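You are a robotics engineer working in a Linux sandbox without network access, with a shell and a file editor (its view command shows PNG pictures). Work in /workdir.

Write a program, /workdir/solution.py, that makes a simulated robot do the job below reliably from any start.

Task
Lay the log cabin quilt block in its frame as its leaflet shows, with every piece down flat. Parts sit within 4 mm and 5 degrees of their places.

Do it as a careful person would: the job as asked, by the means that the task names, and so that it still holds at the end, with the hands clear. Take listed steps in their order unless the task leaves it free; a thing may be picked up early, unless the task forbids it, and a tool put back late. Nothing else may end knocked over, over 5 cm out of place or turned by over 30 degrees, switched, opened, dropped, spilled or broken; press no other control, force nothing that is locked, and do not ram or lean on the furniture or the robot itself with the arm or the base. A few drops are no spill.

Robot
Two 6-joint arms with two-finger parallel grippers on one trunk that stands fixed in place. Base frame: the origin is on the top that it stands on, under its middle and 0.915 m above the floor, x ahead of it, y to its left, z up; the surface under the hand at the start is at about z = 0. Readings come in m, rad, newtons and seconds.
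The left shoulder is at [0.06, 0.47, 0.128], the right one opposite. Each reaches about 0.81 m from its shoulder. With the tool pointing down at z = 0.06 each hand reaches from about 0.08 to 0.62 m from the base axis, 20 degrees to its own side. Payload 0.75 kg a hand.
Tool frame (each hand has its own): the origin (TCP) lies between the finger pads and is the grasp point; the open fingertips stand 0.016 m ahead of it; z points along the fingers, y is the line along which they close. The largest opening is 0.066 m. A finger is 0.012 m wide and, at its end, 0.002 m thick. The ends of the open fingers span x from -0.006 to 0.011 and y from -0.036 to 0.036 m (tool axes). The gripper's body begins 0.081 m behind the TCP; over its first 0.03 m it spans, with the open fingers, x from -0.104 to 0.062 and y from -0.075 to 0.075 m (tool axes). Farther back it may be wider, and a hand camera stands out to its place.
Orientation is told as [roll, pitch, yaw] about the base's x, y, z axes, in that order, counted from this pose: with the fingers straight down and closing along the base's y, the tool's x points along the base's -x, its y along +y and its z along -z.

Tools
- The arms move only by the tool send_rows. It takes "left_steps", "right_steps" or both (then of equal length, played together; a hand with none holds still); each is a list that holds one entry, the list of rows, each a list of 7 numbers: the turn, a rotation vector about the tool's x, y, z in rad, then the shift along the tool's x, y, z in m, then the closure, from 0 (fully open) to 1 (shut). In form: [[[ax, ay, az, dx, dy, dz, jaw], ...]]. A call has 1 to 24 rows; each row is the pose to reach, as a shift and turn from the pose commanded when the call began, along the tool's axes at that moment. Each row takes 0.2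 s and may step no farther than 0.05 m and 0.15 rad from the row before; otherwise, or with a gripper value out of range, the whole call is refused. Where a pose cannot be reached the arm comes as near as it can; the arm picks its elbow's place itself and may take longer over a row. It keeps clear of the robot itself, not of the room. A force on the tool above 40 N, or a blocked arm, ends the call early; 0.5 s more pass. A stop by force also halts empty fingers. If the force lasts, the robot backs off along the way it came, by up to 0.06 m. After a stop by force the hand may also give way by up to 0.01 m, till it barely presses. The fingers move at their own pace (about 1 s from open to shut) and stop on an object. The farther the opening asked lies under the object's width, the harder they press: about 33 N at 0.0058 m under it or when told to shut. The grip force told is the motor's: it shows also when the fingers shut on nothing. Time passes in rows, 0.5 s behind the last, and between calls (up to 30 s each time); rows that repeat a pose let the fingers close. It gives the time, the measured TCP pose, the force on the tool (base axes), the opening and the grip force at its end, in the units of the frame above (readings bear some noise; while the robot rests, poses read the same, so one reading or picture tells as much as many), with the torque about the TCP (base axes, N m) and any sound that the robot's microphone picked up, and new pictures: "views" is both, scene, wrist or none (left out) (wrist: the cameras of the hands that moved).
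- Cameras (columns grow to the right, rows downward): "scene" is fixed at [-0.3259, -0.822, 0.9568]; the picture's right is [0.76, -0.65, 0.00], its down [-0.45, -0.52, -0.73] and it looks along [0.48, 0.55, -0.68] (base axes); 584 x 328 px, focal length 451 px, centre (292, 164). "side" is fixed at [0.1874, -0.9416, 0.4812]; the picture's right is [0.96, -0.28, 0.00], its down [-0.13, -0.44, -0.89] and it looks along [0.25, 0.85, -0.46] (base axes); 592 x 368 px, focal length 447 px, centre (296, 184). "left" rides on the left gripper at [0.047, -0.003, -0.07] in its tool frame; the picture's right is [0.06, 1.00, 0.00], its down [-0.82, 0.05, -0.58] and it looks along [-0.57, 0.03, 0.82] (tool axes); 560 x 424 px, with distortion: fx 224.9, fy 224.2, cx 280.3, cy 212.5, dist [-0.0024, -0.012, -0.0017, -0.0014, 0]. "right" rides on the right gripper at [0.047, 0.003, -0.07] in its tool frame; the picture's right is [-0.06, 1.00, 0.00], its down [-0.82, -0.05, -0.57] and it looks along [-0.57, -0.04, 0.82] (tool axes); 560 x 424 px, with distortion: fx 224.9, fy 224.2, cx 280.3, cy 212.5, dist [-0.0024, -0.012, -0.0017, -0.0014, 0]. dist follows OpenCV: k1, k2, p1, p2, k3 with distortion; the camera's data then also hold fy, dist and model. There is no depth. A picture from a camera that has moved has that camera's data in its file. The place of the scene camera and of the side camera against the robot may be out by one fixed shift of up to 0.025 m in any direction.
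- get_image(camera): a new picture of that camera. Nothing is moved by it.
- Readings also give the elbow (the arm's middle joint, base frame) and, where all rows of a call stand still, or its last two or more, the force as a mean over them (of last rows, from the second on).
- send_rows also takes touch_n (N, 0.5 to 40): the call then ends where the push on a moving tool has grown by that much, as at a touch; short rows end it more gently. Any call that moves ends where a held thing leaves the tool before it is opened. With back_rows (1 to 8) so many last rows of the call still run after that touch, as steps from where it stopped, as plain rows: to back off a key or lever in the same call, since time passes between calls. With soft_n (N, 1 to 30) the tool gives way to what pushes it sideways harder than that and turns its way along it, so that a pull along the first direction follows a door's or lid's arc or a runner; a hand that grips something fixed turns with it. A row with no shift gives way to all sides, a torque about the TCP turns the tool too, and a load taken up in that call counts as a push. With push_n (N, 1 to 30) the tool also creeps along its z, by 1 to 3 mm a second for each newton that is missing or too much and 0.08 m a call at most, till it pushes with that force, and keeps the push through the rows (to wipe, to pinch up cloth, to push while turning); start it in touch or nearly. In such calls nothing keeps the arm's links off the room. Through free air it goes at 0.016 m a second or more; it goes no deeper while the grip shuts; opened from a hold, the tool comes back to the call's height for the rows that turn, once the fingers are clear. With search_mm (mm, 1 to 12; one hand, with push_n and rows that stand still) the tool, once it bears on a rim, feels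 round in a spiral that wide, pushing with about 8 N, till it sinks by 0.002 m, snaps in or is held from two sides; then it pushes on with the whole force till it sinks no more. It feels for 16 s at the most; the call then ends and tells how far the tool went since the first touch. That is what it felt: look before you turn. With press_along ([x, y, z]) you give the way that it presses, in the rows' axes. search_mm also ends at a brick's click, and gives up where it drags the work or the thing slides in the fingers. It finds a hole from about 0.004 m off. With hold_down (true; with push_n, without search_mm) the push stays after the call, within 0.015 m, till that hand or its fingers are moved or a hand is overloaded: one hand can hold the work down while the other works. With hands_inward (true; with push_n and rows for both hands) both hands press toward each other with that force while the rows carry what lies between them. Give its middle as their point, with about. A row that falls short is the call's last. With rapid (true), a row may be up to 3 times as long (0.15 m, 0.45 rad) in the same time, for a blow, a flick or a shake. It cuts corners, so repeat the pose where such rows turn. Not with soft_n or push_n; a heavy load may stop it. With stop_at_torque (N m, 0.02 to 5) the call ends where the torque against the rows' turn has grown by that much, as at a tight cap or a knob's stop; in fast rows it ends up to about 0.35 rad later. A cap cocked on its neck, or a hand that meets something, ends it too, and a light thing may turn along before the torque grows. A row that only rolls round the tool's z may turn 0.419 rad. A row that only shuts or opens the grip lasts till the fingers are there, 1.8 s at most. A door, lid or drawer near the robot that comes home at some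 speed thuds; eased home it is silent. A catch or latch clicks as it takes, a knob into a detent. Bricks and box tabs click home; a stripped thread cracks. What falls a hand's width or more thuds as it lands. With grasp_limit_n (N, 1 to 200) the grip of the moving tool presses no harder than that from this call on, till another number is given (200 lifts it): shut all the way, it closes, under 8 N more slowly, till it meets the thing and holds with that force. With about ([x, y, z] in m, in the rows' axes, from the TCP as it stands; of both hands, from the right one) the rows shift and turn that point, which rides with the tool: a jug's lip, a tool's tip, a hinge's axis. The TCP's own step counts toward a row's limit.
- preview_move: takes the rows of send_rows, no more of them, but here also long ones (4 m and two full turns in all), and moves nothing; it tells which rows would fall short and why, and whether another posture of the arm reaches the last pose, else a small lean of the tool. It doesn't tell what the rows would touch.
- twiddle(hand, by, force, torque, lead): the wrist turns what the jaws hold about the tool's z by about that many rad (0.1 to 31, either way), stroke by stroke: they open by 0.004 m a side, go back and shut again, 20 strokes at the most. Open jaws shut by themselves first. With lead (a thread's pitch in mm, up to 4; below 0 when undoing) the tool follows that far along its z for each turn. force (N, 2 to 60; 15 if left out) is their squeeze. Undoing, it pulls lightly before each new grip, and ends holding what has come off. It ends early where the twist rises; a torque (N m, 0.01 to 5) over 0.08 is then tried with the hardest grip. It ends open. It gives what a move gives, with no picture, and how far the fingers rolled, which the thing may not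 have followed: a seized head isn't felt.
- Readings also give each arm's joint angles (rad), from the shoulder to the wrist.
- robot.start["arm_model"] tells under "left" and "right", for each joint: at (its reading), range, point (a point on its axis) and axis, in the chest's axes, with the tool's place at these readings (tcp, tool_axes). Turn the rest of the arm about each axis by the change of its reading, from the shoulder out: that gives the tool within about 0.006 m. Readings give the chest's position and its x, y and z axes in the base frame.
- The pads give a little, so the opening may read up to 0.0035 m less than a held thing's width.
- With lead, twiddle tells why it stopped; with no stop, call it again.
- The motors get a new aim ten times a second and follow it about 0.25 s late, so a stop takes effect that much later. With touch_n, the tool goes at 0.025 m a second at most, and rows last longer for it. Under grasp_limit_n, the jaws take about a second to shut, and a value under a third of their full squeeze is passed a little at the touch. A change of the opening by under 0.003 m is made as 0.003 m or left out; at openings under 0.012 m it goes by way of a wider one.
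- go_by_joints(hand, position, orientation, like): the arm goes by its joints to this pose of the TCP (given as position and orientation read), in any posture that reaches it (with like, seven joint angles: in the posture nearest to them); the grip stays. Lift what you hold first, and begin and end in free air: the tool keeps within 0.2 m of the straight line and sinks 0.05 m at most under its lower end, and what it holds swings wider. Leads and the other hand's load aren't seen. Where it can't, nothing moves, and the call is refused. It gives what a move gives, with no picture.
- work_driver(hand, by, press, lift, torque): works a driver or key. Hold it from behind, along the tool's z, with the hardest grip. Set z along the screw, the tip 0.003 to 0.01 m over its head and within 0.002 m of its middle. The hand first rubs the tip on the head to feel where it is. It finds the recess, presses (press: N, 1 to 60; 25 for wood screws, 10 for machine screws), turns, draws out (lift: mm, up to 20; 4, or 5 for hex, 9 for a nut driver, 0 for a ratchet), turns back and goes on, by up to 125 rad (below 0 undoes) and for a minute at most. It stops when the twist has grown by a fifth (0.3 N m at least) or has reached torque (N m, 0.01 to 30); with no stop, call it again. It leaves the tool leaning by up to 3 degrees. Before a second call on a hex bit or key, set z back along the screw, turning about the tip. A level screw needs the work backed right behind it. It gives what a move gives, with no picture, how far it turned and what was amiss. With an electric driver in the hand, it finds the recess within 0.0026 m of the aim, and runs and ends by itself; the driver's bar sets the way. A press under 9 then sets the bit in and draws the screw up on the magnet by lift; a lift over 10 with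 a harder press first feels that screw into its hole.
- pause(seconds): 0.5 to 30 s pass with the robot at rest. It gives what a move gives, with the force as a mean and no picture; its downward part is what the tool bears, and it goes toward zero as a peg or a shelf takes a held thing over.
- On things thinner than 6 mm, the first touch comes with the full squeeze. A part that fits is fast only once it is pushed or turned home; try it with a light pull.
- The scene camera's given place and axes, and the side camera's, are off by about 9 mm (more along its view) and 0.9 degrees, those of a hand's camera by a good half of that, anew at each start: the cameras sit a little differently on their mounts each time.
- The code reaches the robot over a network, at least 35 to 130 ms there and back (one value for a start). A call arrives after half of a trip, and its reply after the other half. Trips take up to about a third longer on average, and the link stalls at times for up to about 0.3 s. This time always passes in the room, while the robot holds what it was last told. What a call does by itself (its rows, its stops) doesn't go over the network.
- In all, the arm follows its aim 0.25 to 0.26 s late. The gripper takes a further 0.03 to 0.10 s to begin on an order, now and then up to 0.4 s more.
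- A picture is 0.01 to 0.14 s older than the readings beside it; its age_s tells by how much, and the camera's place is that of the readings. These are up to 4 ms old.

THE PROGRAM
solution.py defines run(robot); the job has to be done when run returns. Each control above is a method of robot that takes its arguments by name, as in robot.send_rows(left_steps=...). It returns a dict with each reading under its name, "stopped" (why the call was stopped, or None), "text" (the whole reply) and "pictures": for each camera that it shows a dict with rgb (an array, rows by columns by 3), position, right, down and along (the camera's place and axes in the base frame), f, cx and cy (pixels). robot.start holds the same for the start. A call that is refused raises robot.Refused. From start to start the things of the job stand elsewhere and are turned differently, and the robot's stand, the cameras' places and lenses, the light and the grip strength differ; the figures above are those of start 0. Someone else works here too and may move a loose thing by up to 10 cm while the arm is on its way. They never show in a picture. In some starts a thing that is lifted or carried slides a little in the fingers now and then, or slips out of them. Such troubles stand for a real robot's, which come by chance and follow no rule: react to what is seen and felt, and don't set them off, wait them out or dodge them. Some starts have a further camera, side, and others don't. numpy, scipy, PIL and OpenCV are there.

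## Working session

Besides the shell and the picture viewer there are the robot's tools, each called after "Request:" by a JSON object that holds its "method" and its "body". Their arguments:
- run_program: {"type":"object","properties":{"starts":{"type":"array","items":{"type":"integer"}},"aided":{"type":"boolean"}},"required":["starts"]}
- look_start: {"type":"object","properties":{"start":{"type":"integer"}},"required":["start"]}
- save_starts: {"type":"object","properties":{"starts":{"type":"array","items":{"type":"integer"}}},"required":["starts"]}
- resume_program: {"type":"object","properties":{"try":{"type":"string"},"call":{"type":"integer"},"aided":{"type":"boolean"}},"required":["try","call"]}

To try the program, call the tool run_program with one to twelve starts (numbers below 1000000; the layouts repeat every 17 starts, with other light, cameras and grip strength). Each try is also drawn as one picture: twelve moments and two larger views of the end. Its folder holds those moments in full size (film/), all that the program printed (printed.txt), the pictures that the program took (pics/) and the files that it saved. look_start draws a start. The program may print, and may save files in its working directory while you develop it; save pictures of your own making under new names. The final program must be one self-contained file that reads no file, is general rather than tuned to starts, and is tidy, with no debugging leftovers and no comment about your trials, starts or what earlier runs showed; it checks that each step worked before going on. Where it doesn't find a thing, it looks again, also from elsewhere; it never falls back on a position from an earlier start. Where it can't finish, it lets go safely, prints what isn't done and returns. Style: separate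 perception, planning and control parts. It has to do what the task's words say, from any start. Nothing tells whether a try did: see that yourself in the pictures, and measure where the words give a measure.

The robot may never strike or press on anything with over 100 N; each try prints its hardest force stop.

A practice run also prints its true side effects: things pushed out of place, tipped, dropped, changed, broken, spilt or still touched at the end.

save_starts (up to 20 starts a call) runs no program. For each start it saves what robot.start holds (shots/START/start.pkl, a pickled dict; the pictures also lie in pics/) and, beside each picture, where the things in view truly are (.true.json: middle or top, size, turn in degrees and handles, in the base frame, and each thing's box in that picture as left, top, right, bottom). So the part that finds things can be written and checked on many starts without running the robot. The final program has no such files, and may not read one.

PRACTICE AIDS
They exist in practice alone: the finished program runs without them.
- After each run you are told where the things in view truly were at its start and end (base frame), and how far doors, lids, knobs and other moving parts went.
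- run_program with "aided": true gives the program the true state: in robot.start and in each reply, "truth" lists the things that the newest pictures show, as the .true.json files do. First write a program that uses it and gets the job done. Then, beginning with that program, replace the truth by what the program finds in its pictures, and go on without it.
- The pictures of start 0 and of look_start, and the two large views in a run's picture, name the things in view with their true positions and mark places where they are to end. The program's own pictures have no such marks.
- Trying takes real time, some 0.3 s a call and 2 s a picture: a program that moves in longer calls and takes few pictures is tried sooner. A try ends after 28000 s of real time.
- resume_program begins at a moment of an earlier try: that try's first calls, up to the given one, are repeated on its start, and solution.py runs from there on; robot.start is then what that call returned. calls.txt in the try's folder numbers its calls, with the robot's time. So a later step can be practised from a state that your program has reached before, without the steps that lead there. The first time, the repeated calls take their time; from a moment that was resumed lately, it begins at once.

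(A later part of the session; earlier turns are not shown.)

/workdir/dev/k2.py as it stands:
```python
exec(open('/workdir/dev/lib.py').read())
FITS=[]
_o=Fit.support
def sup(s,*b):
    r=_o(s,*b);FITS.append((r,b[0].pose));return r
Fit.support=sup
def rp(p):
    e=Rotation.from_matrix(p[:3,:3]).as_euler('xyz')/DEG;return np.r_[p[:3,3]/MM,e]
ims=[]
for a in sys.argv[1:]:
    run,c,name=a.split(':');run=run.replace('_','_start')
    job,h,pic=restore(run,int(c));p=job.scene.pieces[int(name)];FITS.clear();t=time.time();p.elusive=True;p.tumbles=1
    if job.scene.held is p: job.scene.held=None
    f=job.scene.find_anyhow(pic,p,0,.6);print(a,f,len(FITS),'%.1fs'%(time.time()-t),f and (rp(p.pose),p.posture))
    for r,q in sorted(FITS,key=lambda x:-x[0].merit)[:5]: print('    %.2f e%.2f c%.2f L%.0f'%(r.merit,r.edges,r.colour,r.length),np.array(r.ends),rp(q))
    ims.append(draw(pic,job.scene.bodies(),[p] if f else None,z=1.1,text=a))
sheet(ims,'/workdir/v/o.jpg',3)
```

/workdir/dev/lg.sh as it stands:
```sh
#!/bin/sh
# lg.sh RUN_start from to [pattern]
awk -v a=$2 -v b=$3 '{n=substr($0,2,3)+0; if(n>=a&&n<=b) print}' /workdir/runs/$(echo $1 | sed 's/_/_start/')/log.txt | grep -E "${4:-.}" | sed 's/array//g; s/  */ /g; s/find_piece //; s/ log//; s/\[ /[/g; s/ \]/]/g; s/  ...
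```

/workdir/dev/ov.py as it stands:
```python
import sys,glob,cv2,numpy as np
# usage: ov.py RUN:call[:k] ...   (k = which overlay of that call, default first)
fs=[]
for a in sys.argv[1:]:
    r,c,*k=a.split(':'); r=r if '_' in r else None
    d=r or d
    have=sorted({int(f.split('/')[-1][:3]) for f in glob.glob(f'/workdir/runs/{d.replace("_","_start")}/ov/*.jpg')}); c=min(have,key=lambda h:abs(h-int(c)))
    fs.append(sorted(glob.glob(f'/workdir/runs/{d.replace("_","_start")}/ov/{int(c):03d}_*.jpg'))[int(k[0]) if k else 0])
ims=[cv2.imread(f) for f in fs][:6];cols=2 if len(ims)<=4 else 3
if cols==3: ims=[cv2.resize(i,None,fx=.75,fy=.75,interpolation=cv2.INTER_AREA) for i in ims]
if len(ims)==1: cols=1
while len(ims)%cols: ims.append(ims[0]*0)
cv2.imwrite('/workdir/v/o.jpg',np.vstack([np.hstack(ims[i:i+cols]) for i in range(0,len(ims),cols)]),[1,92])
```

```bash
cd /workdir; W=170 dev/lg.sh 039_317 0 999 "cream" | head -50
```

```text
[19 34] find_on_tray e2 long cream 1.310563992368847 (([144.6, 257., 17.4]), ([0., 0., -9.8]), 0)
[305 518] PICK left long cream
[308 526] follow long cream True L316 e0.73 c0.73 ends[1.0, 0.5] rel [-4.4 0.2 2.4 -0. -0. 0.5] chi 1.4 at [143.4 251.8 15.1] -5.8
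[310 529] print long cream top [0.97] [2. -0.1 -2.4 0.1 -1.7 0.4]
[310 529] REACH_DOWN left long cream
[314 537] HAND_ON left long cream
[316 540] PRINT Mishap: the long cream is not seen in the fingers.
[319 548] PICK left long cream
[321 550] print long cream top [0.11, 0.54] None
[321 550] follow long cream False L335 e0.57 c0.59 ends[1.0, 0.01] rel [6.5 2.5 1.3 0.1 -0. -6.1] chi 3.2 at [246.1 300.4 20.8] -1.9
[321 550] PRINT Mishap: the long cream is not where it was.
[321 550] SEARCH long cream
[323 553] find_on_tray e2 short cream 1.4950402582682996 (([257.8, 300.5, 19.5]), ([0., 0., -1.5]), 0)
[323 553] find_anyhow e0 long cream 1.1200340669544488 (([248.9, 301., 35.8]), ([-0.8, -1.9, -0.3]), '', 'END', 1)
[325 564] find_on_tray e1 long cream 0 0
[325 564] find_anyhow e1 long cream 0 0
[327 573] find_on_tray e2 short cream 1.4767041462251294 (([256.5, 300.4, 20.2]), ([0., 0., -1.9]), 0)
[327 573] find_anyhow e0 long cream 1.2515442693754766 (([242.4, 289.2, 61.6]), ([12., -0.7, -2.6]), '', 'END', 1)
[329 588] find_on_tray e1 long cream 0 0
[329 588] find_anyhow e1 long cream 1.1859073086470941 (([247.9, 299.8, 42.1]), ([1.1, -0.6, -0.6]), '', 'END', 1)
[329 588] find_on_tray e2 short cream 1.4997557189899424 (([257.5, 300.2, 19.5]), ([0., 0., -1.5]), 0)
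[331 597] find_anyhow e0 long cream 1.128730123588871 (([217., 59.8, 29.]), ([5.4, 31., -1.5]), '', 'SIDE', 1)
[333 608] find_on_tray e1 long cream 0 0
[333 608] find_anyhow e1 long cream 0 0
[335 616] find_anyhow e0 long cream 1.2467973112759725 (([296.7, 58.4, 50.3]), ([4.3, -9.8, 2.7]), '', 'END', 1)
[337 627] find_on_tray e1 long cream 0 0
[337 627] find_anyhow e1 long cream 0 0
[339 634] find_anyhow e0 long cream 1.0741668649524214 (([86.3, 199.7, 15.9]), ([11.3, 3.8, -95.7]), '', 'SIDE', 1)
[341 648] find_on_tray e1 long cream 0 0
[341 648] find_anyhow e1 long cream 0 0
[343 660] find_anyhow e0 long cream 0 0
[345 672] find_anyhow e0 long cream 1.0421572190763786 (([244.7, 314.6, 53.5]), ([-11.2, 2.1, -3.1]), 1)
[347 684] find_on_tray e1 long cream 0 0
[347 684] find_anyhow e1 long cream 0 0
[349 690] find_anyhow e0 long cream 1.1443880262698998 (([261.9, 315.7, 50.]), ([0.9, 0.1, -1.8]), '', 'SIDE', 1)
[351 702] find_on_tray e1 long cream 0 0
[351 702] find_anyhow e1 long cream 0 0
[354 711] find_anyhow e0 long cream 1.3634528609173244 (([352.5, -282.2, 19.7]), ([0.8, -0.3, 23.]), 1)
[356 726] find_on_tray e1 long cream 1.4574525434909193 (([353.2, -281.6, 19.4]), ([0., 0., 22.9]), 1)
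[356 726] print long cream top [0.1, 0.38] None
[356 726] print long cream top [-0.0, 0.71] [-9.9 -0.5 -5.9 -0. -0.8 0.6]
[356 726] PICK right long cream
[358 729] print long cream top [0.75, 0.75] [0.2 -0.3 0.2 -0.1 -0.3 -0.4]
[360 732] print long cream top [0.51, 0.51] None
[360 732] follow long cream False L465 e0.45 c0.93 ends[0.25, 0.24] rel [0. 0.4 0. -0.1 0. 0.1] chi 0.5 at [362. -276.9 13.7] -157.0
[360 732] PRINT Mishap: the long cream is not where it was.
[360 732] SEARCH long cream
[362 736] find_anyhow e0 long cream 1.4906138896106735 (([353.7, -281.3, 18.9]), ([0.3, -2.2, 23.4]), 1)
[364 748] find_on_tray e1 long cream 1.4790005965466377 (([353.3, -281.4, 19.5]), ([0., 0., 22.9]), 1)
[364 748] print long cream top [0.11, 0.41] None
```

```bash
cd /workdir; python3 dev/ov.py 039_300:19:-1 :326:-1 :328:-1 :11:-1; ls runs/039_start300/ov | head -30 | tr '\n' ' '; W=170 dev/lg.sh 039_300 0 20 ""
```

```text
009_001.jpg 011_002.jpg 011_003.jpg 011_004.jpg 011_005.jpg 011_006.jpg 011_007.jpg 017_008.jpg 019_009.jpg 019_010.jpg 019_011.jpg 019_012.jpg 019_013.jpg 021_014.jpg 023_015.jpg 029_016.jpg 029_017.jpg 031_018.jpg 031_019.jpg 036_020.jpg 036_021.jpg 038_022.jpg 038_023.jpg 043_024.jpg 043_025.jpg 045_026.jpg 045_027.jpg 048_028.jpg 048_029.jpg 050_030.jpg [2 2] SURVEY right
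[3 5] move l [200. 220. 300.] 0 miss [-0.5 -0.9 -0.5 -0. -0.1 -0.1] calls 1 op 66.0
[4 9] move r [190. -50. 250.] 0 miss [-0.3 -0.9 0.6 -0.1 0.1 -0.1] calls 1 op 25.0
[7 10] mount right True [1. 6.1 5.3 0.3 0.4 -0.2]
[8 13] move r [190. -50. 250.] 0 miss [-0.6 0.9 0.2 0.1 0.1 0.2] calls 1 op 65.8
[9 13] follow frame True L1334 e0.98 c1.00 ends[1.0, 1.0] rel [3.3 6.3 1.6 -0.7 1.2 -2.] chi 1.4 at [221.8 -73.4 0.] -3.5
[9 13] find_frame True ['L1334 e0.98 c1.00 ends[1.0, 1.0]'] (([221.8, -73.4]), np.float64(-3.5))
[10 17] move r [240. -370. 300.] 0 miss [0.1 -0.6 0.2 0.1 -0. 0.1] calls 1 op 65.8
[11 17] find_on_tray e2 long purple 1.4841578367212924 (([392.6, -462.1, 15.4]), ([0., 0., 22.1]), 0)
[11 17] find_on_tray e2 short purple 1.387717617284436 (([234.4, -330.2, 16.]), ([0., 0., 22.3]), 0)
[11 17] find_on_tray e2 long yellow 1.4974042163657337 (([354.9, -346.2, 18.7]), ([0., 0., 22.]), 0)
[11 17] find_on_tray e2 short yellow 1.4994986065311275 (([267.6, -447., 17.3]), ([0., 0., 22.3]), 0)
[11 17] find_on_tray e2 short green 1.351744107137886 (([405.5, -390.9, 20.9]), ([0., 0., 22.]), 0)
[11 17] find_on_tray e2 red hearth square 1.480068884499553 (([268.7, -512.7, 23.]), ([0., 0., 22.1]), 0)
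[11 17] SURVEY left
[12 27] move l [190. 50. 250.] 0 miss [-0.7 0.9 -0.4 0.2 0.1 0.1] calls 1 op 25.4
[15 29] mount left True [1.8 -6.7 3.3 -0.2 0.2 0.3]
[16 31] move l [190. 50. 250.] 0 miss [-0.3 -0.3 0.2 -0.2 -0. 0.1] calls 1 op 65.5
[17 31] follow frame True L984 e0.99 c0.99 ends[1.0, 1.0] rel [-15.7 -9.2 -0.8 1.5 -2.8 1.2] chi 2.6 at [215. -77.5 0.] -7.5
[17 31] find_frame True ['L984 e0.99 c0.99 ends[1.0, 1.0]'] (([215., -77.5]), np.float64(-7.5))
[18 34] move l [200. 220. 300.] 0 miss [-0.7 -0.4 1.5 0.2 -0.1 0.2] calls 1 op 65.5
[19 34] find_on_tray e2 long blue 1.464235202522904 (([256.3, 296.5, 11.8]), ([0., 0., -9.8]), 0)
[19 34] find_on_tray e2 short blue 1.4267275595337696 (([213.8, 120.6, 11.7]), ([0., 0., -9.9]), 0)
[19 34] find_on_tray e2 long pink 1.4999486745284416 (([245.5, 176.3, 12.4]), ([0., 0., -10.]), 0)
[19 34] find_on_tray e2 short pink 1.4993537088142146 (([286.1, 230.2, 12.3]), ([0., 0., -9.9]), 0)
[19 34] find_on_tray e2 long cream 1.244874617915205 (([143.5, 255.9, 17.3]), ([0., 0., -9.6]), 0)
[19 34] PICK left long blue
[20 41] move l [182.7 309.2 88.] -10 miss [-0.3 -0.8 1.4 -0.1 0. 0.] calls 1 op 40.3
```

View /workdir/v/o.jpg

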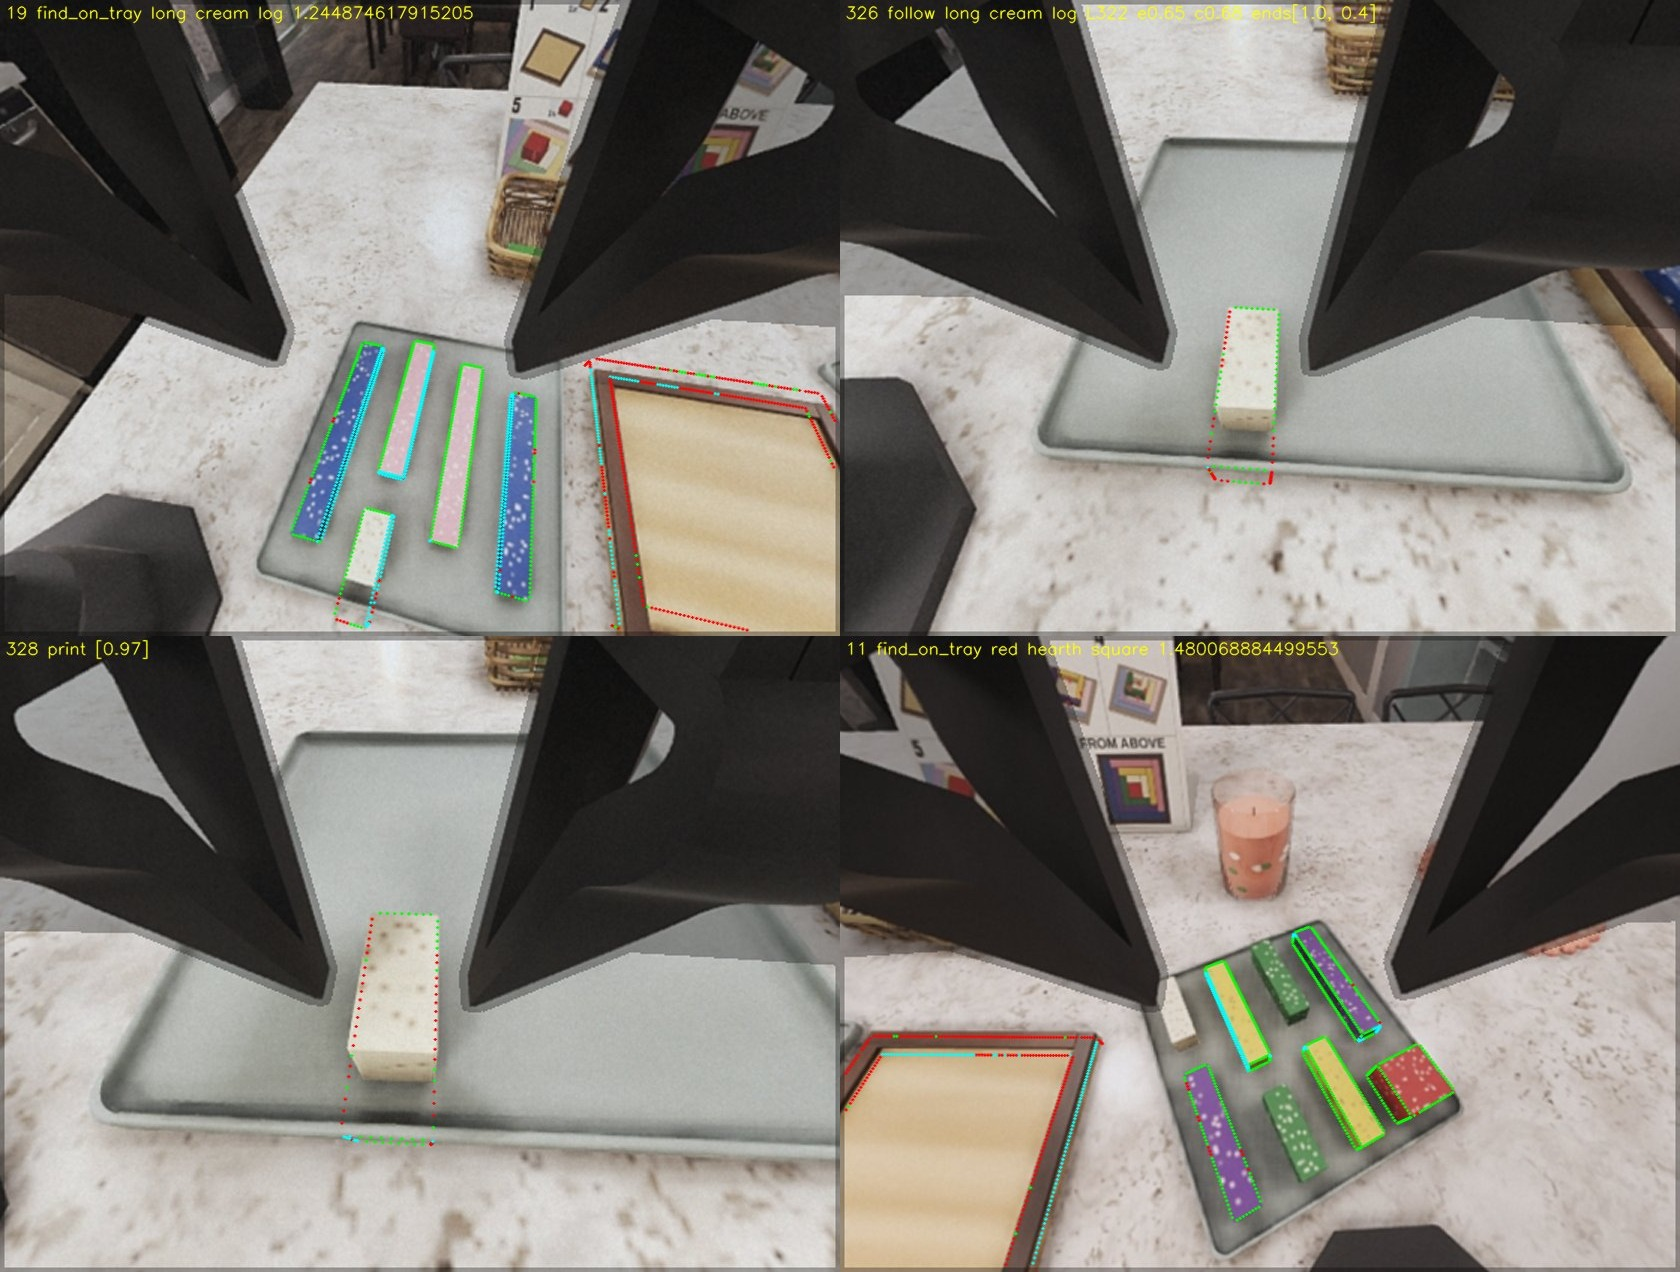

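```bash
cd /workdir; W=150 dev/lg.sh 039_316 0 999 "short cream|PRINT" | sed 's/\([01]\.[0-9][0-9]\)[0-9]*/\1/' | head -150
```

```text
[173 306] PRINT Mishap: the right arm stopped: stopped in row 6 (right hand): the held thing left the tool; the commanded pose is now the measured one
[348 602] SEARCH short cream
[350 606] find_anyhow e0 short cream 0 0
[352 621] find_anyhow e0 short cream 1.13 (([224.7, -57.1, 36.2]), ([-0.1, 3.4, 2.]), 'frame', 'SIDE', 0)
[354 632] find_on_tray e1 short cream 0 0
[354 632] find_anyhow e1 short cream 1.21 (([214.5, -56.7, 56.4]), ([6.8, 11.1, 2.7]), 'frame', 'END', 0)
[354 632] PICK right short cream
[356 640] print short cream other [0.55, 0.65] [-8.4 -6.1 0.9 -0.5 26.2 -4.4]
[358 643] print short cream other [0.36, 0.7] [25.9 -3.7 -0.3 -0.4 5.6 -1.6]
[358 643] REACH_DOWN right short cream
[363 653] PRINT Mishap: the short cream is not in the fingers.
[364 654] SEARCH short cream
[366 657] find_anyhow e0 short cream 1.19 (([219.1, -61., 66.9]), ([-1.3, -9.9, -0.]), 'frame', 'END', 0)
[368 667] find_on_tray e1 short cream 0 0
[368 667] find_anyhow e1 short cream 0 0
[370 676] find_anyhow e0 short cream 1.00 (([475.9, -302.2, 35.5]), ([1.9, -41.5, 4.2]), 0)
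[372 691] find_on_tray e1 short cream 0 0
[372 691] find_anyhow e1 short cream 0 0
[374 700] find_anyhow e0 short cream 1.28 (([221.2, -57., 50.1]), ([-6.9, -31.9, -1.3]), 'frame', '', 0)
[376 712] find_on_tray e1 short cream 0 0
[376 712] find_anyhow e1 short cream 1.07 (([217.8, -60., 55.2]), ([1.2, -1.8, 1.9]), 'frame', 'SIDE', 0)
[376 712] PICK right short cream
[378 720] print short cream other [0.69, 0.58] [0.3 -0.9 -1.2 0. -1.9 -0.9]
[380 723] print short cream other [0.33, 0.53] None
[380 723] follow short cream False L349 e0.58 c0.35 ends[0.0, 0.2] rel [-0.3 -0. -0.3 -0. 0.3 0.1] chi 0.9 at [218.5 -60.8 54.3] 0.8
[380 723] PRINT Mishap: the short cream is not where it was.
[380 723] SEARCH short cream
[382 726] find_anyhow e0 short cream 1.25 (([218.1, -57., 46.5]), ([-2.7, -6.1, -1.4]), 'frame', '', 0)
[384 738] find_on_tray e1 short cream 0 0
[384 738] find_anyhow e1 short cream 0 0
[386 748] find_anyhow e0 short cream 0.89 (([350.4, -11.5, 39.1]), ([-14.8, -17.5, 19.7]), '', 'END', 0)
[388 765] find_on_tray e1 short cream 0 0
[388 765] find_anyhow e1 short cream 0 0
[390 774] find_anyhow e0 short cream 1.19 (([208.5, -56., 69.4]), ([0.7, -2.2, 2.3]), 'frame', 'END', 0)
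[392 785] find_on_tray e1 short cream 0 0
[392 785] find_anyhow e1 short cream 0 0
[394 793] find_anyhow e0 short cream 0.96 (([439.9, -68.9, 42.8]), ([3.8, -3.2, 3.3]), '', 'END', 0)
[396 804] find_on_tray e1 short cream 0 0
[396 804] find_anyhow e1 short cream 0 0
[398 813] find_anyhow e0 short cream 0.90 (([215.1, -57.4, 46.5]), ([-11.7, -1.6, 0.]), 'frame', 'SIDE', 0)
[400 825] find_on_tray e1 short cream 0 0
[400 825] find_anyhow e1 short cream 1.23 (([220.4, -57.3, 43.6]), ([-4.2, -10.6, -0.8]), 'frame', '', 0)
[400 825] PICK right short cream
[402 832] print short cream top [0.72, 0.55] [1.4 0.2 -0.7 0.1 0.5 -0.4]
[404 836] print short cream top [0.12, 0.53] None
[404 836] follow short cream False L321 e0.42 c0.53 ends[0.0, 0.23] rel [0.5 -0.6 0. 0.2 0.1 0.2] chi 1.1 at [221.6 -56.8 42.9] -0.9
[404 836] PRINT Mishap: the short cream is not where it was.
[404 836] SEARCH short cream
[406 839] find_anyhow e0 short cream 1.16 (([208.3, -57.8, 75.1]), ([4.4, -0.8, -1.]), 'frame', 'END', 1)
[408 849] find_on_tray e1 short cream 0 0
[408 849] find_anyhow e1 short cream 0 0
[410 858] find_anyhow e0 short cream 0.87 (([345.3, -25.9, 51.3]), ([-14.5, -17.9, 17.9]), '', 'END', 1)
[412 873] find_on_tray e1 short cream 0 0
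[412 873] find_anyhow e1 short cream 0 0
[414 882] find_anyhow e0 short cream 1.14 (([222.1, -58.4, 43.1]), ([-5.4, 0.3, 1.3]), 'frame', 'SIDE', 1)
[416 894] find_on_tray e1 short cream 0 0
[416 894] find_anyhow e1 short cream 0 0
[418 902] find_anyhow e0 short cream 1.07 (([467.6, -70.2, 25.2]), ([17.5, -5.1, -17.6]), 1)
[420 913] find_on_tray e1 short cream 0 0
[420 913] find_anyhow e1 short cream 0 0
[422 921] find_anyhow e0 short cream 1.03 (([219., -66.5, 39.8]), ([42.1, -2.7, -0.7]), 'frame', '', 1)
[424 932] find_on_tray e1 short cream 0 0
[424 932] find_anyhow e1 short cream 1.27 (([219., -59.3, 46.6]), ([-1.6, -6.4, -1.1]), 'frame', '', 1)
[424 932] print short cream top [0.69, 0.54] [1.2 0.1 -2.2 -0.1 -1.2 -1.3]
[424 932] PICK right short cream
[426 939] print short cream top [0.65, 0.42] [1.5 2. -1.3 -0.1 -3.6 -0.]
[428 942] print short cream top [0.17, 0.31] None
[428 942] follow short cream False L336 e0.44 c0.60 ends[0.0, 0.24] rel [0.5 -0.2 0. 0. 1. 0.6] chi 0.9 at [222.4 -57. 43.5] -3.0
[428 942] PRINT Mishap: the short cream is not where it was.
[428 942] SEARCH short cream
[430 945] find_anyhow e0 short cream 1.13 (([217.1, -56.9, 49.2]), ([-3., -9., -0.]), 'frame', '', 1)
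[432 956] find_on_tray e1 short cream 0 0
[432 956] find_anyhow e1 short cream 0 0
[434 966] find_anyhow e0 short cream 0.87 (([345.8, -26., 51.7]), ([-13.3, -17.9, 18.]), '', 'END', 1)
[436 981] find_on_tray e1 short cream 0 0
[436 981] find_anyhow e1 short cream 0 0
[438 990] find_anyhow e0 short cream 1.24 (([219.5, -55., 59.1]), ([1.7, -35.1, -1.6]), 'frame', '', 1)
[440 1000] find_on_tray e1 short cream 0 0
[440 1000] find_anyhow e1 short cream 0 0
[442 1007] find_anyhow e0 short cream 1.05 (([448.9, -70.9, 35.]), ([2.3, -5.9, -14.2]), 1)
[444 1018] find_on_tray e1 short cream 0 0
[444 1018] find_anyhow e1 short cream 0 0
[446 1027] find_anyhow e0 short cream 1.11 (([219.4, -66.8, 39.7]), ([43.3, -2.3, -2.1]), 'frame', '', 1)
[448 1038] find_on_tray e1 short cream 0 0
[448 1038] find_anyhow e1 short cream 1.21 (([213., -60., 63.1]), ([6.9, 7., -0.5]), 'frame', 'END', 1)
[448 1038] print short cream top [0.32, 0.57] [-13.9 2. 5. 0.2 22.8 0.8]
[448 1038] PICK right short cream
[450 1047] print short cream top [0.42, 0.55] [2.1 3.2 2.8 0.2 -18.9 -0.5]
[452 1050] print short cream top [0.28, 0.64] [6.1 -5.2 1. 0. 5.3 1.9]
[452 1050] REACH_DOWN right short cream
[456 1057] PRINT Mishap: the short cream is not in the fingers.
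[457 1058] SEARCH short cream
[459 1061] find_anyhow e0 short cream 1.14 (([220.3, -58.2, 51.3]), ([-4.3, -38.3, -5.1]), 'frame', '', 1)
[461 1072] find_on_tray e1 short cream 0 0
[461 1072] find_anyhow e1 short cream 0 0
[463 1082] find_anyhow e0 short cream 0 0
[465 1098] find_anyhow e0 short cream 1.12 (([209., -55.2, 72.]), ([3.7, 1.3, 2.2]), 'frame', 'END', 1)
[467 1110] find_on_tray e1 short cream 0 0
[467 1110] find_anyhow e1 short cream 1.24 (([209.9, -57.7, 77.1]), ([5.4, 4.3, 1.1]), 'frame', 'END', 1)
[467 1110] print short cream top [0.47, 0.58] [-2.4 2.8 -7.1 0.1 3.4 -0.2]
[467 1110] PICK right short cream
[469 1118] print short cream top [0.59, 0.6] [-0.7 -0.5 -1.1 0. 1.6 -0.1]
[469 1118] DRAG right short cream
[475 1131] print short cream top [0.37, 0.59] [-0.7 -5.7 1.8 0.1 -3.1 -0.5]
[477 1134] print short cream top [0.18, 0.62] [0.8 -6.9 -1. -0.1 10.7 0.5]
[477 1134] REACH_DOWN right short cream
[481 1142] PRINT Mishap: the short cream is not in the fingers.
[482 1143] SEARCH short cream
[484 1145] find_anyhow e0 short cream 1.31 (([205.1, -57.7, 76.3]), ([5.3, -7., 3.1]), 'frame', 'END', 1)
[486 1157] find_on_tray e1 short cream 0 0
[486 1157] find_anyhow e1 short cream 0 0
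[488 1167] find_anyhow e0 short cream 0 0
[490 1182] find_anyhow e0 short cream 1.16 (([219.5, -54.8, 58.8]), ([2.2, -34.5, -0.6]), 'frame', '', 1)
[492 1194] find_on_tray e1 short cream 0 0
[492 1194] find_anyhow e1 short cream 1.18 (([215.7, -58.5, 58.4]), ([-6.4, 1.1, 0.8]), 'frame', '', 1)
[492 1194] print short cream top [0.71, 0.64] [0.4 1.2 -1.8 -0. 1.5 -0.9]
[492 1194] PICK right short cream
[494 1202] print short cream top [0.77, 0.63] [0.2 -0. -1.9 -0.1 -3.3 -0.1]
[494 1202] DRAG right short cream
[500 1214] print short cream top [0.47, 0.68] [-3.2 6.8 -0.3 -0.2 8.5 1.]
[502 1217] print short cream top [0.61, 0.65] [1.8 4. -2. -0.1 1.8 2.8]
[502 1217] REACH_DOWN right short cream
[506 1224] PRINT Mishap: the short cream is not in the fingers.
[507 1225] SEARCH short cream
[509 1228] find_anyhow e0 short cream 1.10 (([219., -57.2, 65.6]), ([0.3, -45.6, 0.6]), 'frame', '', 1)
[511 1238] find_on_tray e1 short cream 0 0
[511 1238] find_anyhow e1 short cream 1.28 (([218.1, -58.3, 55.3]), ([-6.2, -5.8, -0.3]), 'frame', '', 1)
[511 1238] print short cream top [0.67, 0.53] [0.4 -0. -0.6 -0. 0. -0.4]
[511 1238] PICK right short cream
[513 1247] print short cream top [0.78, 0.61] [-0.9 0.4 -1.3 0. 3.2 0.3]
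[513 1247] DRAG right short cream
[519 1259] print short cream top [0.55, 0.63] [3.6 -6. 1.9 0.3 -14.8 -2.8]
[521 1262] print short cream top [0.05, 0.53] None
[521 1262] follow short cream False L370 e0.42 c0.50 ends[0.0, 0.99] rel [0.7 0.5 0.4 -0.2 -1.2 -0.2] chi 2.5 at [219.7 -55.1 54.8] -2.0
[521 1262] PRINT Mishap: the short cream is not where it was.
[521 1262] SEARCH short cream
[523 1266] find_anyhow e0 short cream 1.14 (([208.5, -56.3, 72.5]), ([4.9, -1.1, 1.2]), 'frame', 'END', 1)
[525 1277] find_on_tray e1 short cream 0 0
[525 1277] find_anyhow e1 short cream 0 0
[527 1286] find_anyhow e0 short cream 0.92 (([342.3, -26.8, 50.5]), ([-17.8, 1.9, 101.4]), '', 'END', 1)
[529 1303] find_on_tray e1 short cream 0 0
[529 1303] find_anyhow e1 short cream 0 0
[531 1315] find_anyhow e0 short cream 1.14 (([224.6, -57.1, 36.2]), ([1.7, 2.6, 0.8]), 'frame', 'SIDE', 1)
[533 1327] find_on_tray e1 short cream 0 0
[533 1327] find_anyhow e1 short cream 1.17 (([216.2, -57.1, 59.2]), ([6.9, 4.5, 2.]), 'frame', 'END', 1)
[533 1327] print short cream top [0.29, 0.62] [-5.8 3. -0.9 0.1 7.2 -0.8]
[533 1327] PICK right short cream
[535 1336] print short cream top [0.59, 0.59] [0.6 -0.5 -2.1 0. -6.3 0.3]
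[535 1336] DRAG right short cream
[541 1349] print short cream top [0.58, 0.61] [1. -3.7 0.8 0.3 -2.5 -1.7]
```

```bash
cd /workdir; W=150 dev/lg.sh 039_316 542 999 "short cream|PRINT" | sed 's/\([01]\.[0-9][0-9]\)[0-9]*/\1/' | grep -v " 0 0$" | tail -32;  python3 dev/ov.py 039_316:19:-1 :352:-1 :354:-1 :424:-2
```

```text
[708 1878] find_anyhow e0 short cream 1.49 (([280.5, 325.7, 21.2]), ([1., -0.8, -9.5]), 7)
[710 1888] find_on_tray e1 short cream 1.49 (([281.3, 325.7, 18.3]), ([0., 0., -9.3]), 7)
[710 1888] print short cream top [-0.02, 0.37] None
[710 1888] print short cream top [-0.11, 0.44] None
[710 1888] find_anyhow e1 short cream 1.49 (([281.3, 325.7, 18.3]), ([-0., 0., -9.3]), 7)
[710 1888] print short cream top [-0.02, 0.37] None
[710 1888] print short cream top [-0.11, 0.44] None
[710 1888] PICK left short cream
[712 1897] print short cream other [0.94] [-0. -0.3 0.1 -0. -0.5 -0.]
[712 1897] print short cream top [0.03, 0.38] None
[712 1897] print short cream top [-0.07, 0.47] None
[714 1900] print short cream other [0.95] [0.4 -0.3 0.3 -0. -0. -0.1]
[714 1900] print short cream top [0.04, 0.45] None
[714 1900] print short cream top [-0.02, 0.46] None
[714 1900] REACH_DOWN left short cream
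[718 1910] HAND_ON left short cream
[724 1920] PICK right short cream
[727 1929] print short cream other [0.96] [-0.4 0.1 -0.5 -0.1 -0.4 0.4]
[727 1929] print short cream top [-0.02, 0.19] None
[727 1929] print short cream top [-0.11, 0.47] None
[729 1932] print short cream other [0.95] [0.2 -0.2 -0.2 -0.4 -0.8 0.2]
[729 1932] print short cream top [-0.01, 0.35] None
[729 1932] print short cream top [-0.11, 0.44] None
[729 1932] REACH_DOWN right short cream
[735 1945] INSERT right short cream
[744 1965] PUSH_OUT right short cream
[750 1972] CHECK right short cream
[752 1974] print short cream other [0.95] [0.1 0.7 -0.9 -0. -0.9 -0.4]
[752 1974] print short cream top [-0.01, 0.47] None
[752 1974] print short cream top [-0.11, 0.41] None
[780 2024] shows short cream True
[780 2024] PRINT The quilt block is laid.
```

View /workdir/v/o.jpg

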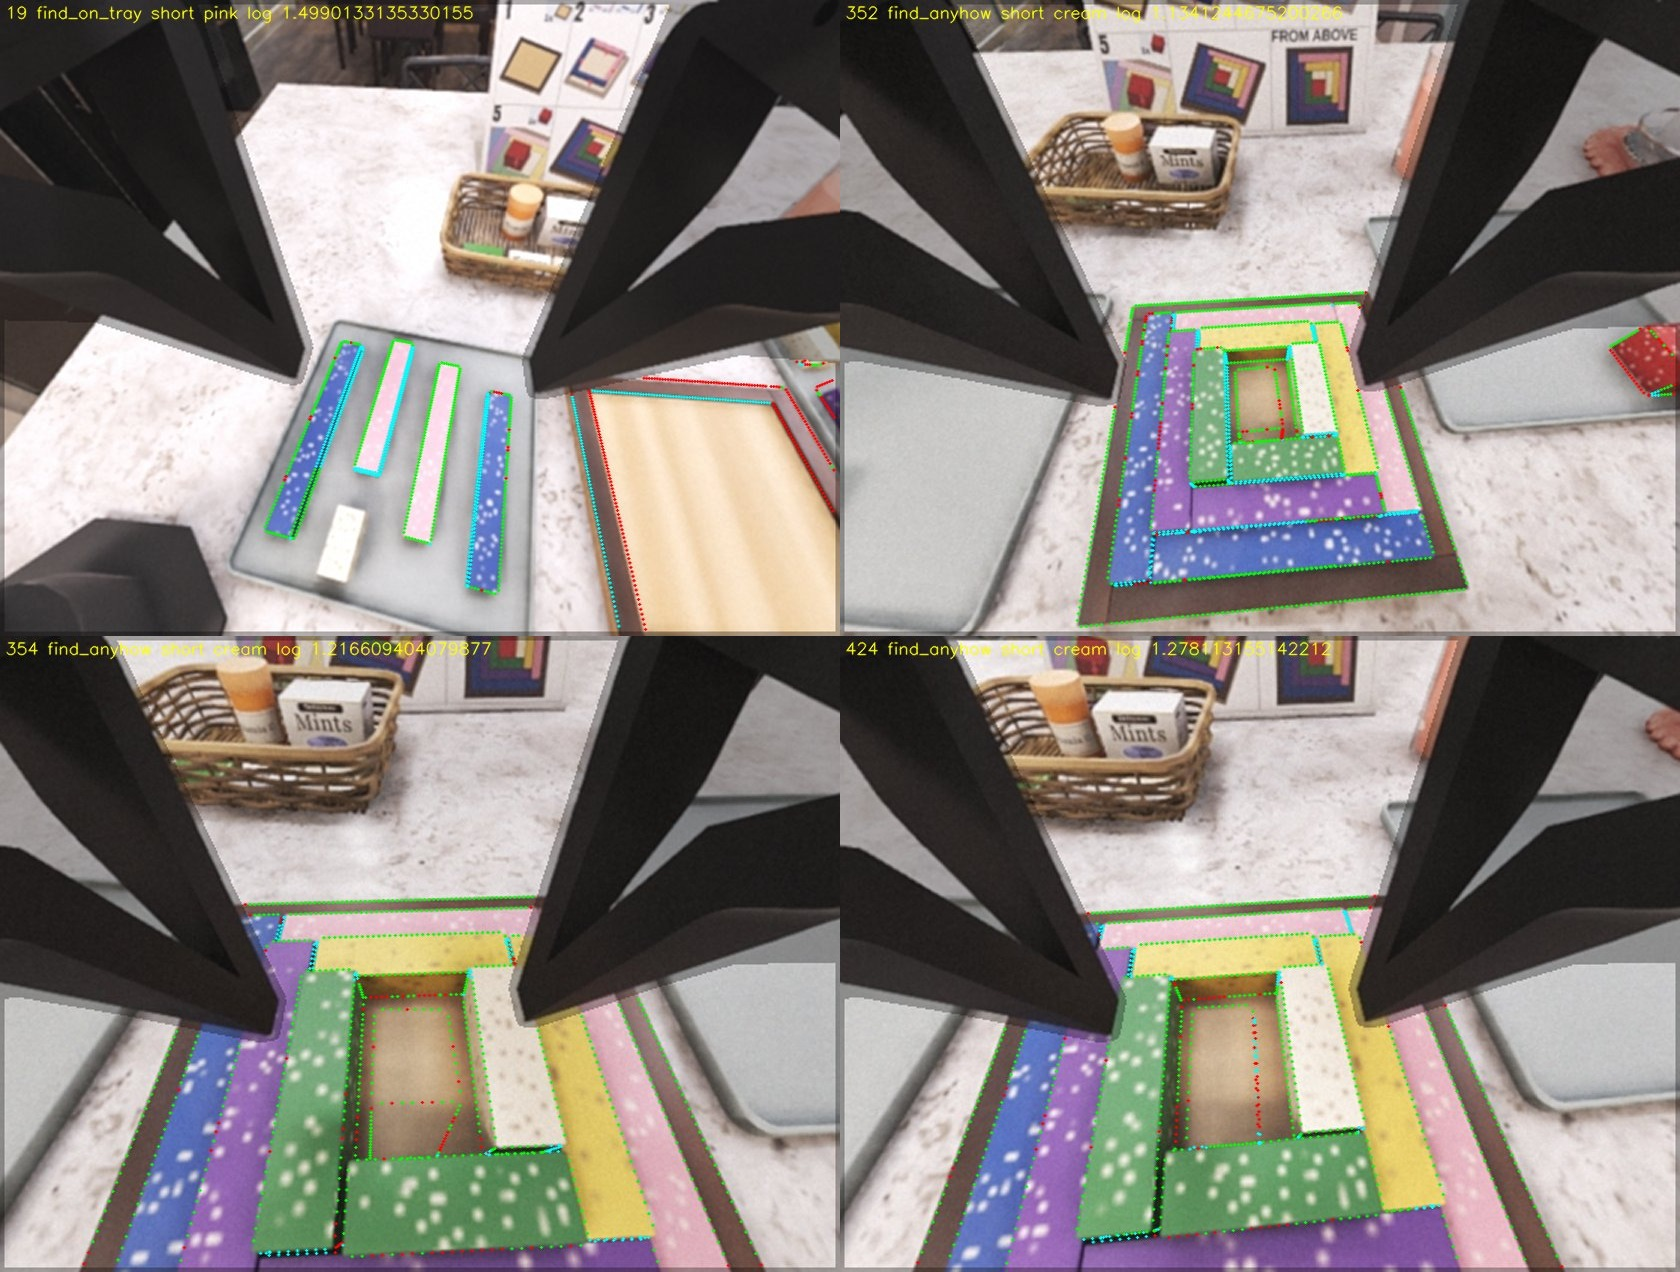

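```bash
cd /workdir; export OMP_NUM_THREADS=1; for i in $(seq 110); do [ -f runs/039_start316/snaps.pkl ] && break; sleep 5; done; cat /tmp/snap_a.txt /tmp/snap_b.txt; cat dev/k9.py; ls shots | wc -l; ls dev
```

```text
exec(open('/workdir/dev/k2.py').read().split('ims=[]')[0])
ims=[]
for a in sys.argv[1:]:
    run,c,name=a.split(':');run=run.replace('_','_start')
    job,h,pic=restore(run,int(c)); rb,ss=snaps(run)
    side=h.arm.side
    first=[i for i,(n,r) in enumerate(rb.replies) if n=='get_image' and side in r['pictures']][:2]
    old=h.camera.white; h.camera.white=np.median([table_white(rb.reply(i)['pictures'][side]['rgb']) for i in first],axis=0)
    pic=h.camera.picture({**h.arm.reply,'pictures':rb.reply(int(c)-1)['pictures']})
    p=job.scene.pieces[int(name)];FITS.clear();t=time.time();p.tumbles=0;p.pose=None
    f=job.scene.find_on_tray(pic,p,2);print(a,old,h.camera.white,f,len(FITS),'%.1fs'%(time.time()-t),f and (rp(p.pose),p.posture))
    for r,q in sorted(FITS,key=lambda x:-x[0].merit)[:2]: print('    %.2f e%.2f c%.2f L%.0f'%(r.merit,r.edges,r.colour,r.length),np.array(r.ends),rp(q))
    ims.append(draw(pic,job.scene.bodies(),[p] if f else None,z=1.1,text=a))
sheet(ims,'/workdir/v/o.jpg',3)
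117
a1.py
a2.py
a3.py
a4.py
a5.py
a6.py
a7.py
a8.py
a9.py
b1.pkl
b1.py
b10.py
b11.py
b2.py
b3.pkl
b3.py
b4.py
b5.pkl
b5.py
b6.py
b7.py
b8.py
b9.py
basic.py
build.sh
c1.py
c2.py
d1.py
d2.py
d3.py
d4.py
d5.py
d6.py
e1.py
e10.py
e11.py
e12.py
e13.py
e14.py
e2.py
e3.py
e4.py
e5.py
e6.py
e7.py
e8.py
e9.py
extra.py
extra_drag.py
extra_drop.py
extra_drop2.py
extra_drop3.py
extra_drops.py
extra_off.py
extra_plain.py
extra_turn.py
f1.py
f2.py
f3.py
f4.py
f5.py
g1.py
g2.py
g3.py
g4.py
h1.py
h2.py
h3.py
h4.py
hooks.py
i1.py
i2.py
i3.py
k1.py
k10.py
k2.py
k3.py
k4.py
k5.py
k6.py
k7.py
k8.py
k9.py
kin.py
leaf.py
lg.sh
lib.py
m1.py
n1.py
n2.py
n3.py
n4.py
n5.py
n6.py
ov.py
picks.pkl
resume.py
smoke.py
snap.py
solution_038.py
src_016
src_017b
src_018
src_019
src_026
src_028
src_032
src_033
src_034
src_037
src_038
sub.py
sum.py
t1.py
t2.py
t2b.py
t3.py
vis0.py
```

```bash
cd /workdir; cat /tmp/snap_a.txt /tmp/snap_b.txt 2>/dev/null | tail -20; ps aux | grep -v grep | grep python | head; ls dev; wc -l src/*.py
```

```text
039_start300 509 509 338
039_start317 507 507 332
039_start316 781 781 516
a1.py
a2.py
a3.py
a4.py
a5.py
a6.py
a7.py
a8.py
a9.py
b1.pkl
b1.py
b10.py
b11.py
b2.py
b3.pkl
b3.py
b4.py
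b5.pkl
b5.py
b6.py
b7.py
b8.py
b9.py
basic.py
build.sh
c1.py
c2.py
d1.py
d2.py
d3.py
d4.py
d5.py
d6.py
e1.py
e10.py
e11.py
e12.py
e13.py
e14.py
e2.py
e3.py
e4.py
e5.py
e6.py
e7.py
e8.py
e9.py
extra.py
extra_drag.py
extra_drop.py
extra_drop2.py
extra_drop3.py
extra_drops.py
extra_off.py
extra_plain.py
extra_turn.py
f1.py
f2.py
f3.py
f4.py
f5.py
g1.py
g2.py
g3.py
g4.py
h1.py
h2.py
h3.py
h4.py
hooks.py
i1.py
i2.py
i3.py
k1.py
k10.py
k2.py
k3.py
k4.py
k5.py
k6.py
k7.py
k8.py
k9.py
kin.py
leaf.py
lg.sh
lib.py
m1.py
n1.py
n2.py
n3.py
n4.py
n5.py
n6.py
ov.py
picks.pkl
resume.py
smoke.py
snap.py
solution_038.py
src_016
src_017b
src_018
src_019
src_026
src_028
src_032
src_033
src_034
src_037
src_038
sub.py
sum.py
t1.py
t2.py
t2b.py
t3.py
vis0.py
   332 src/1_base.py
   558 src/2_perception.py
   338 src/3_scene.py
   129 src/4_control.py
   652 src/5_planning.py
  2009 total
```

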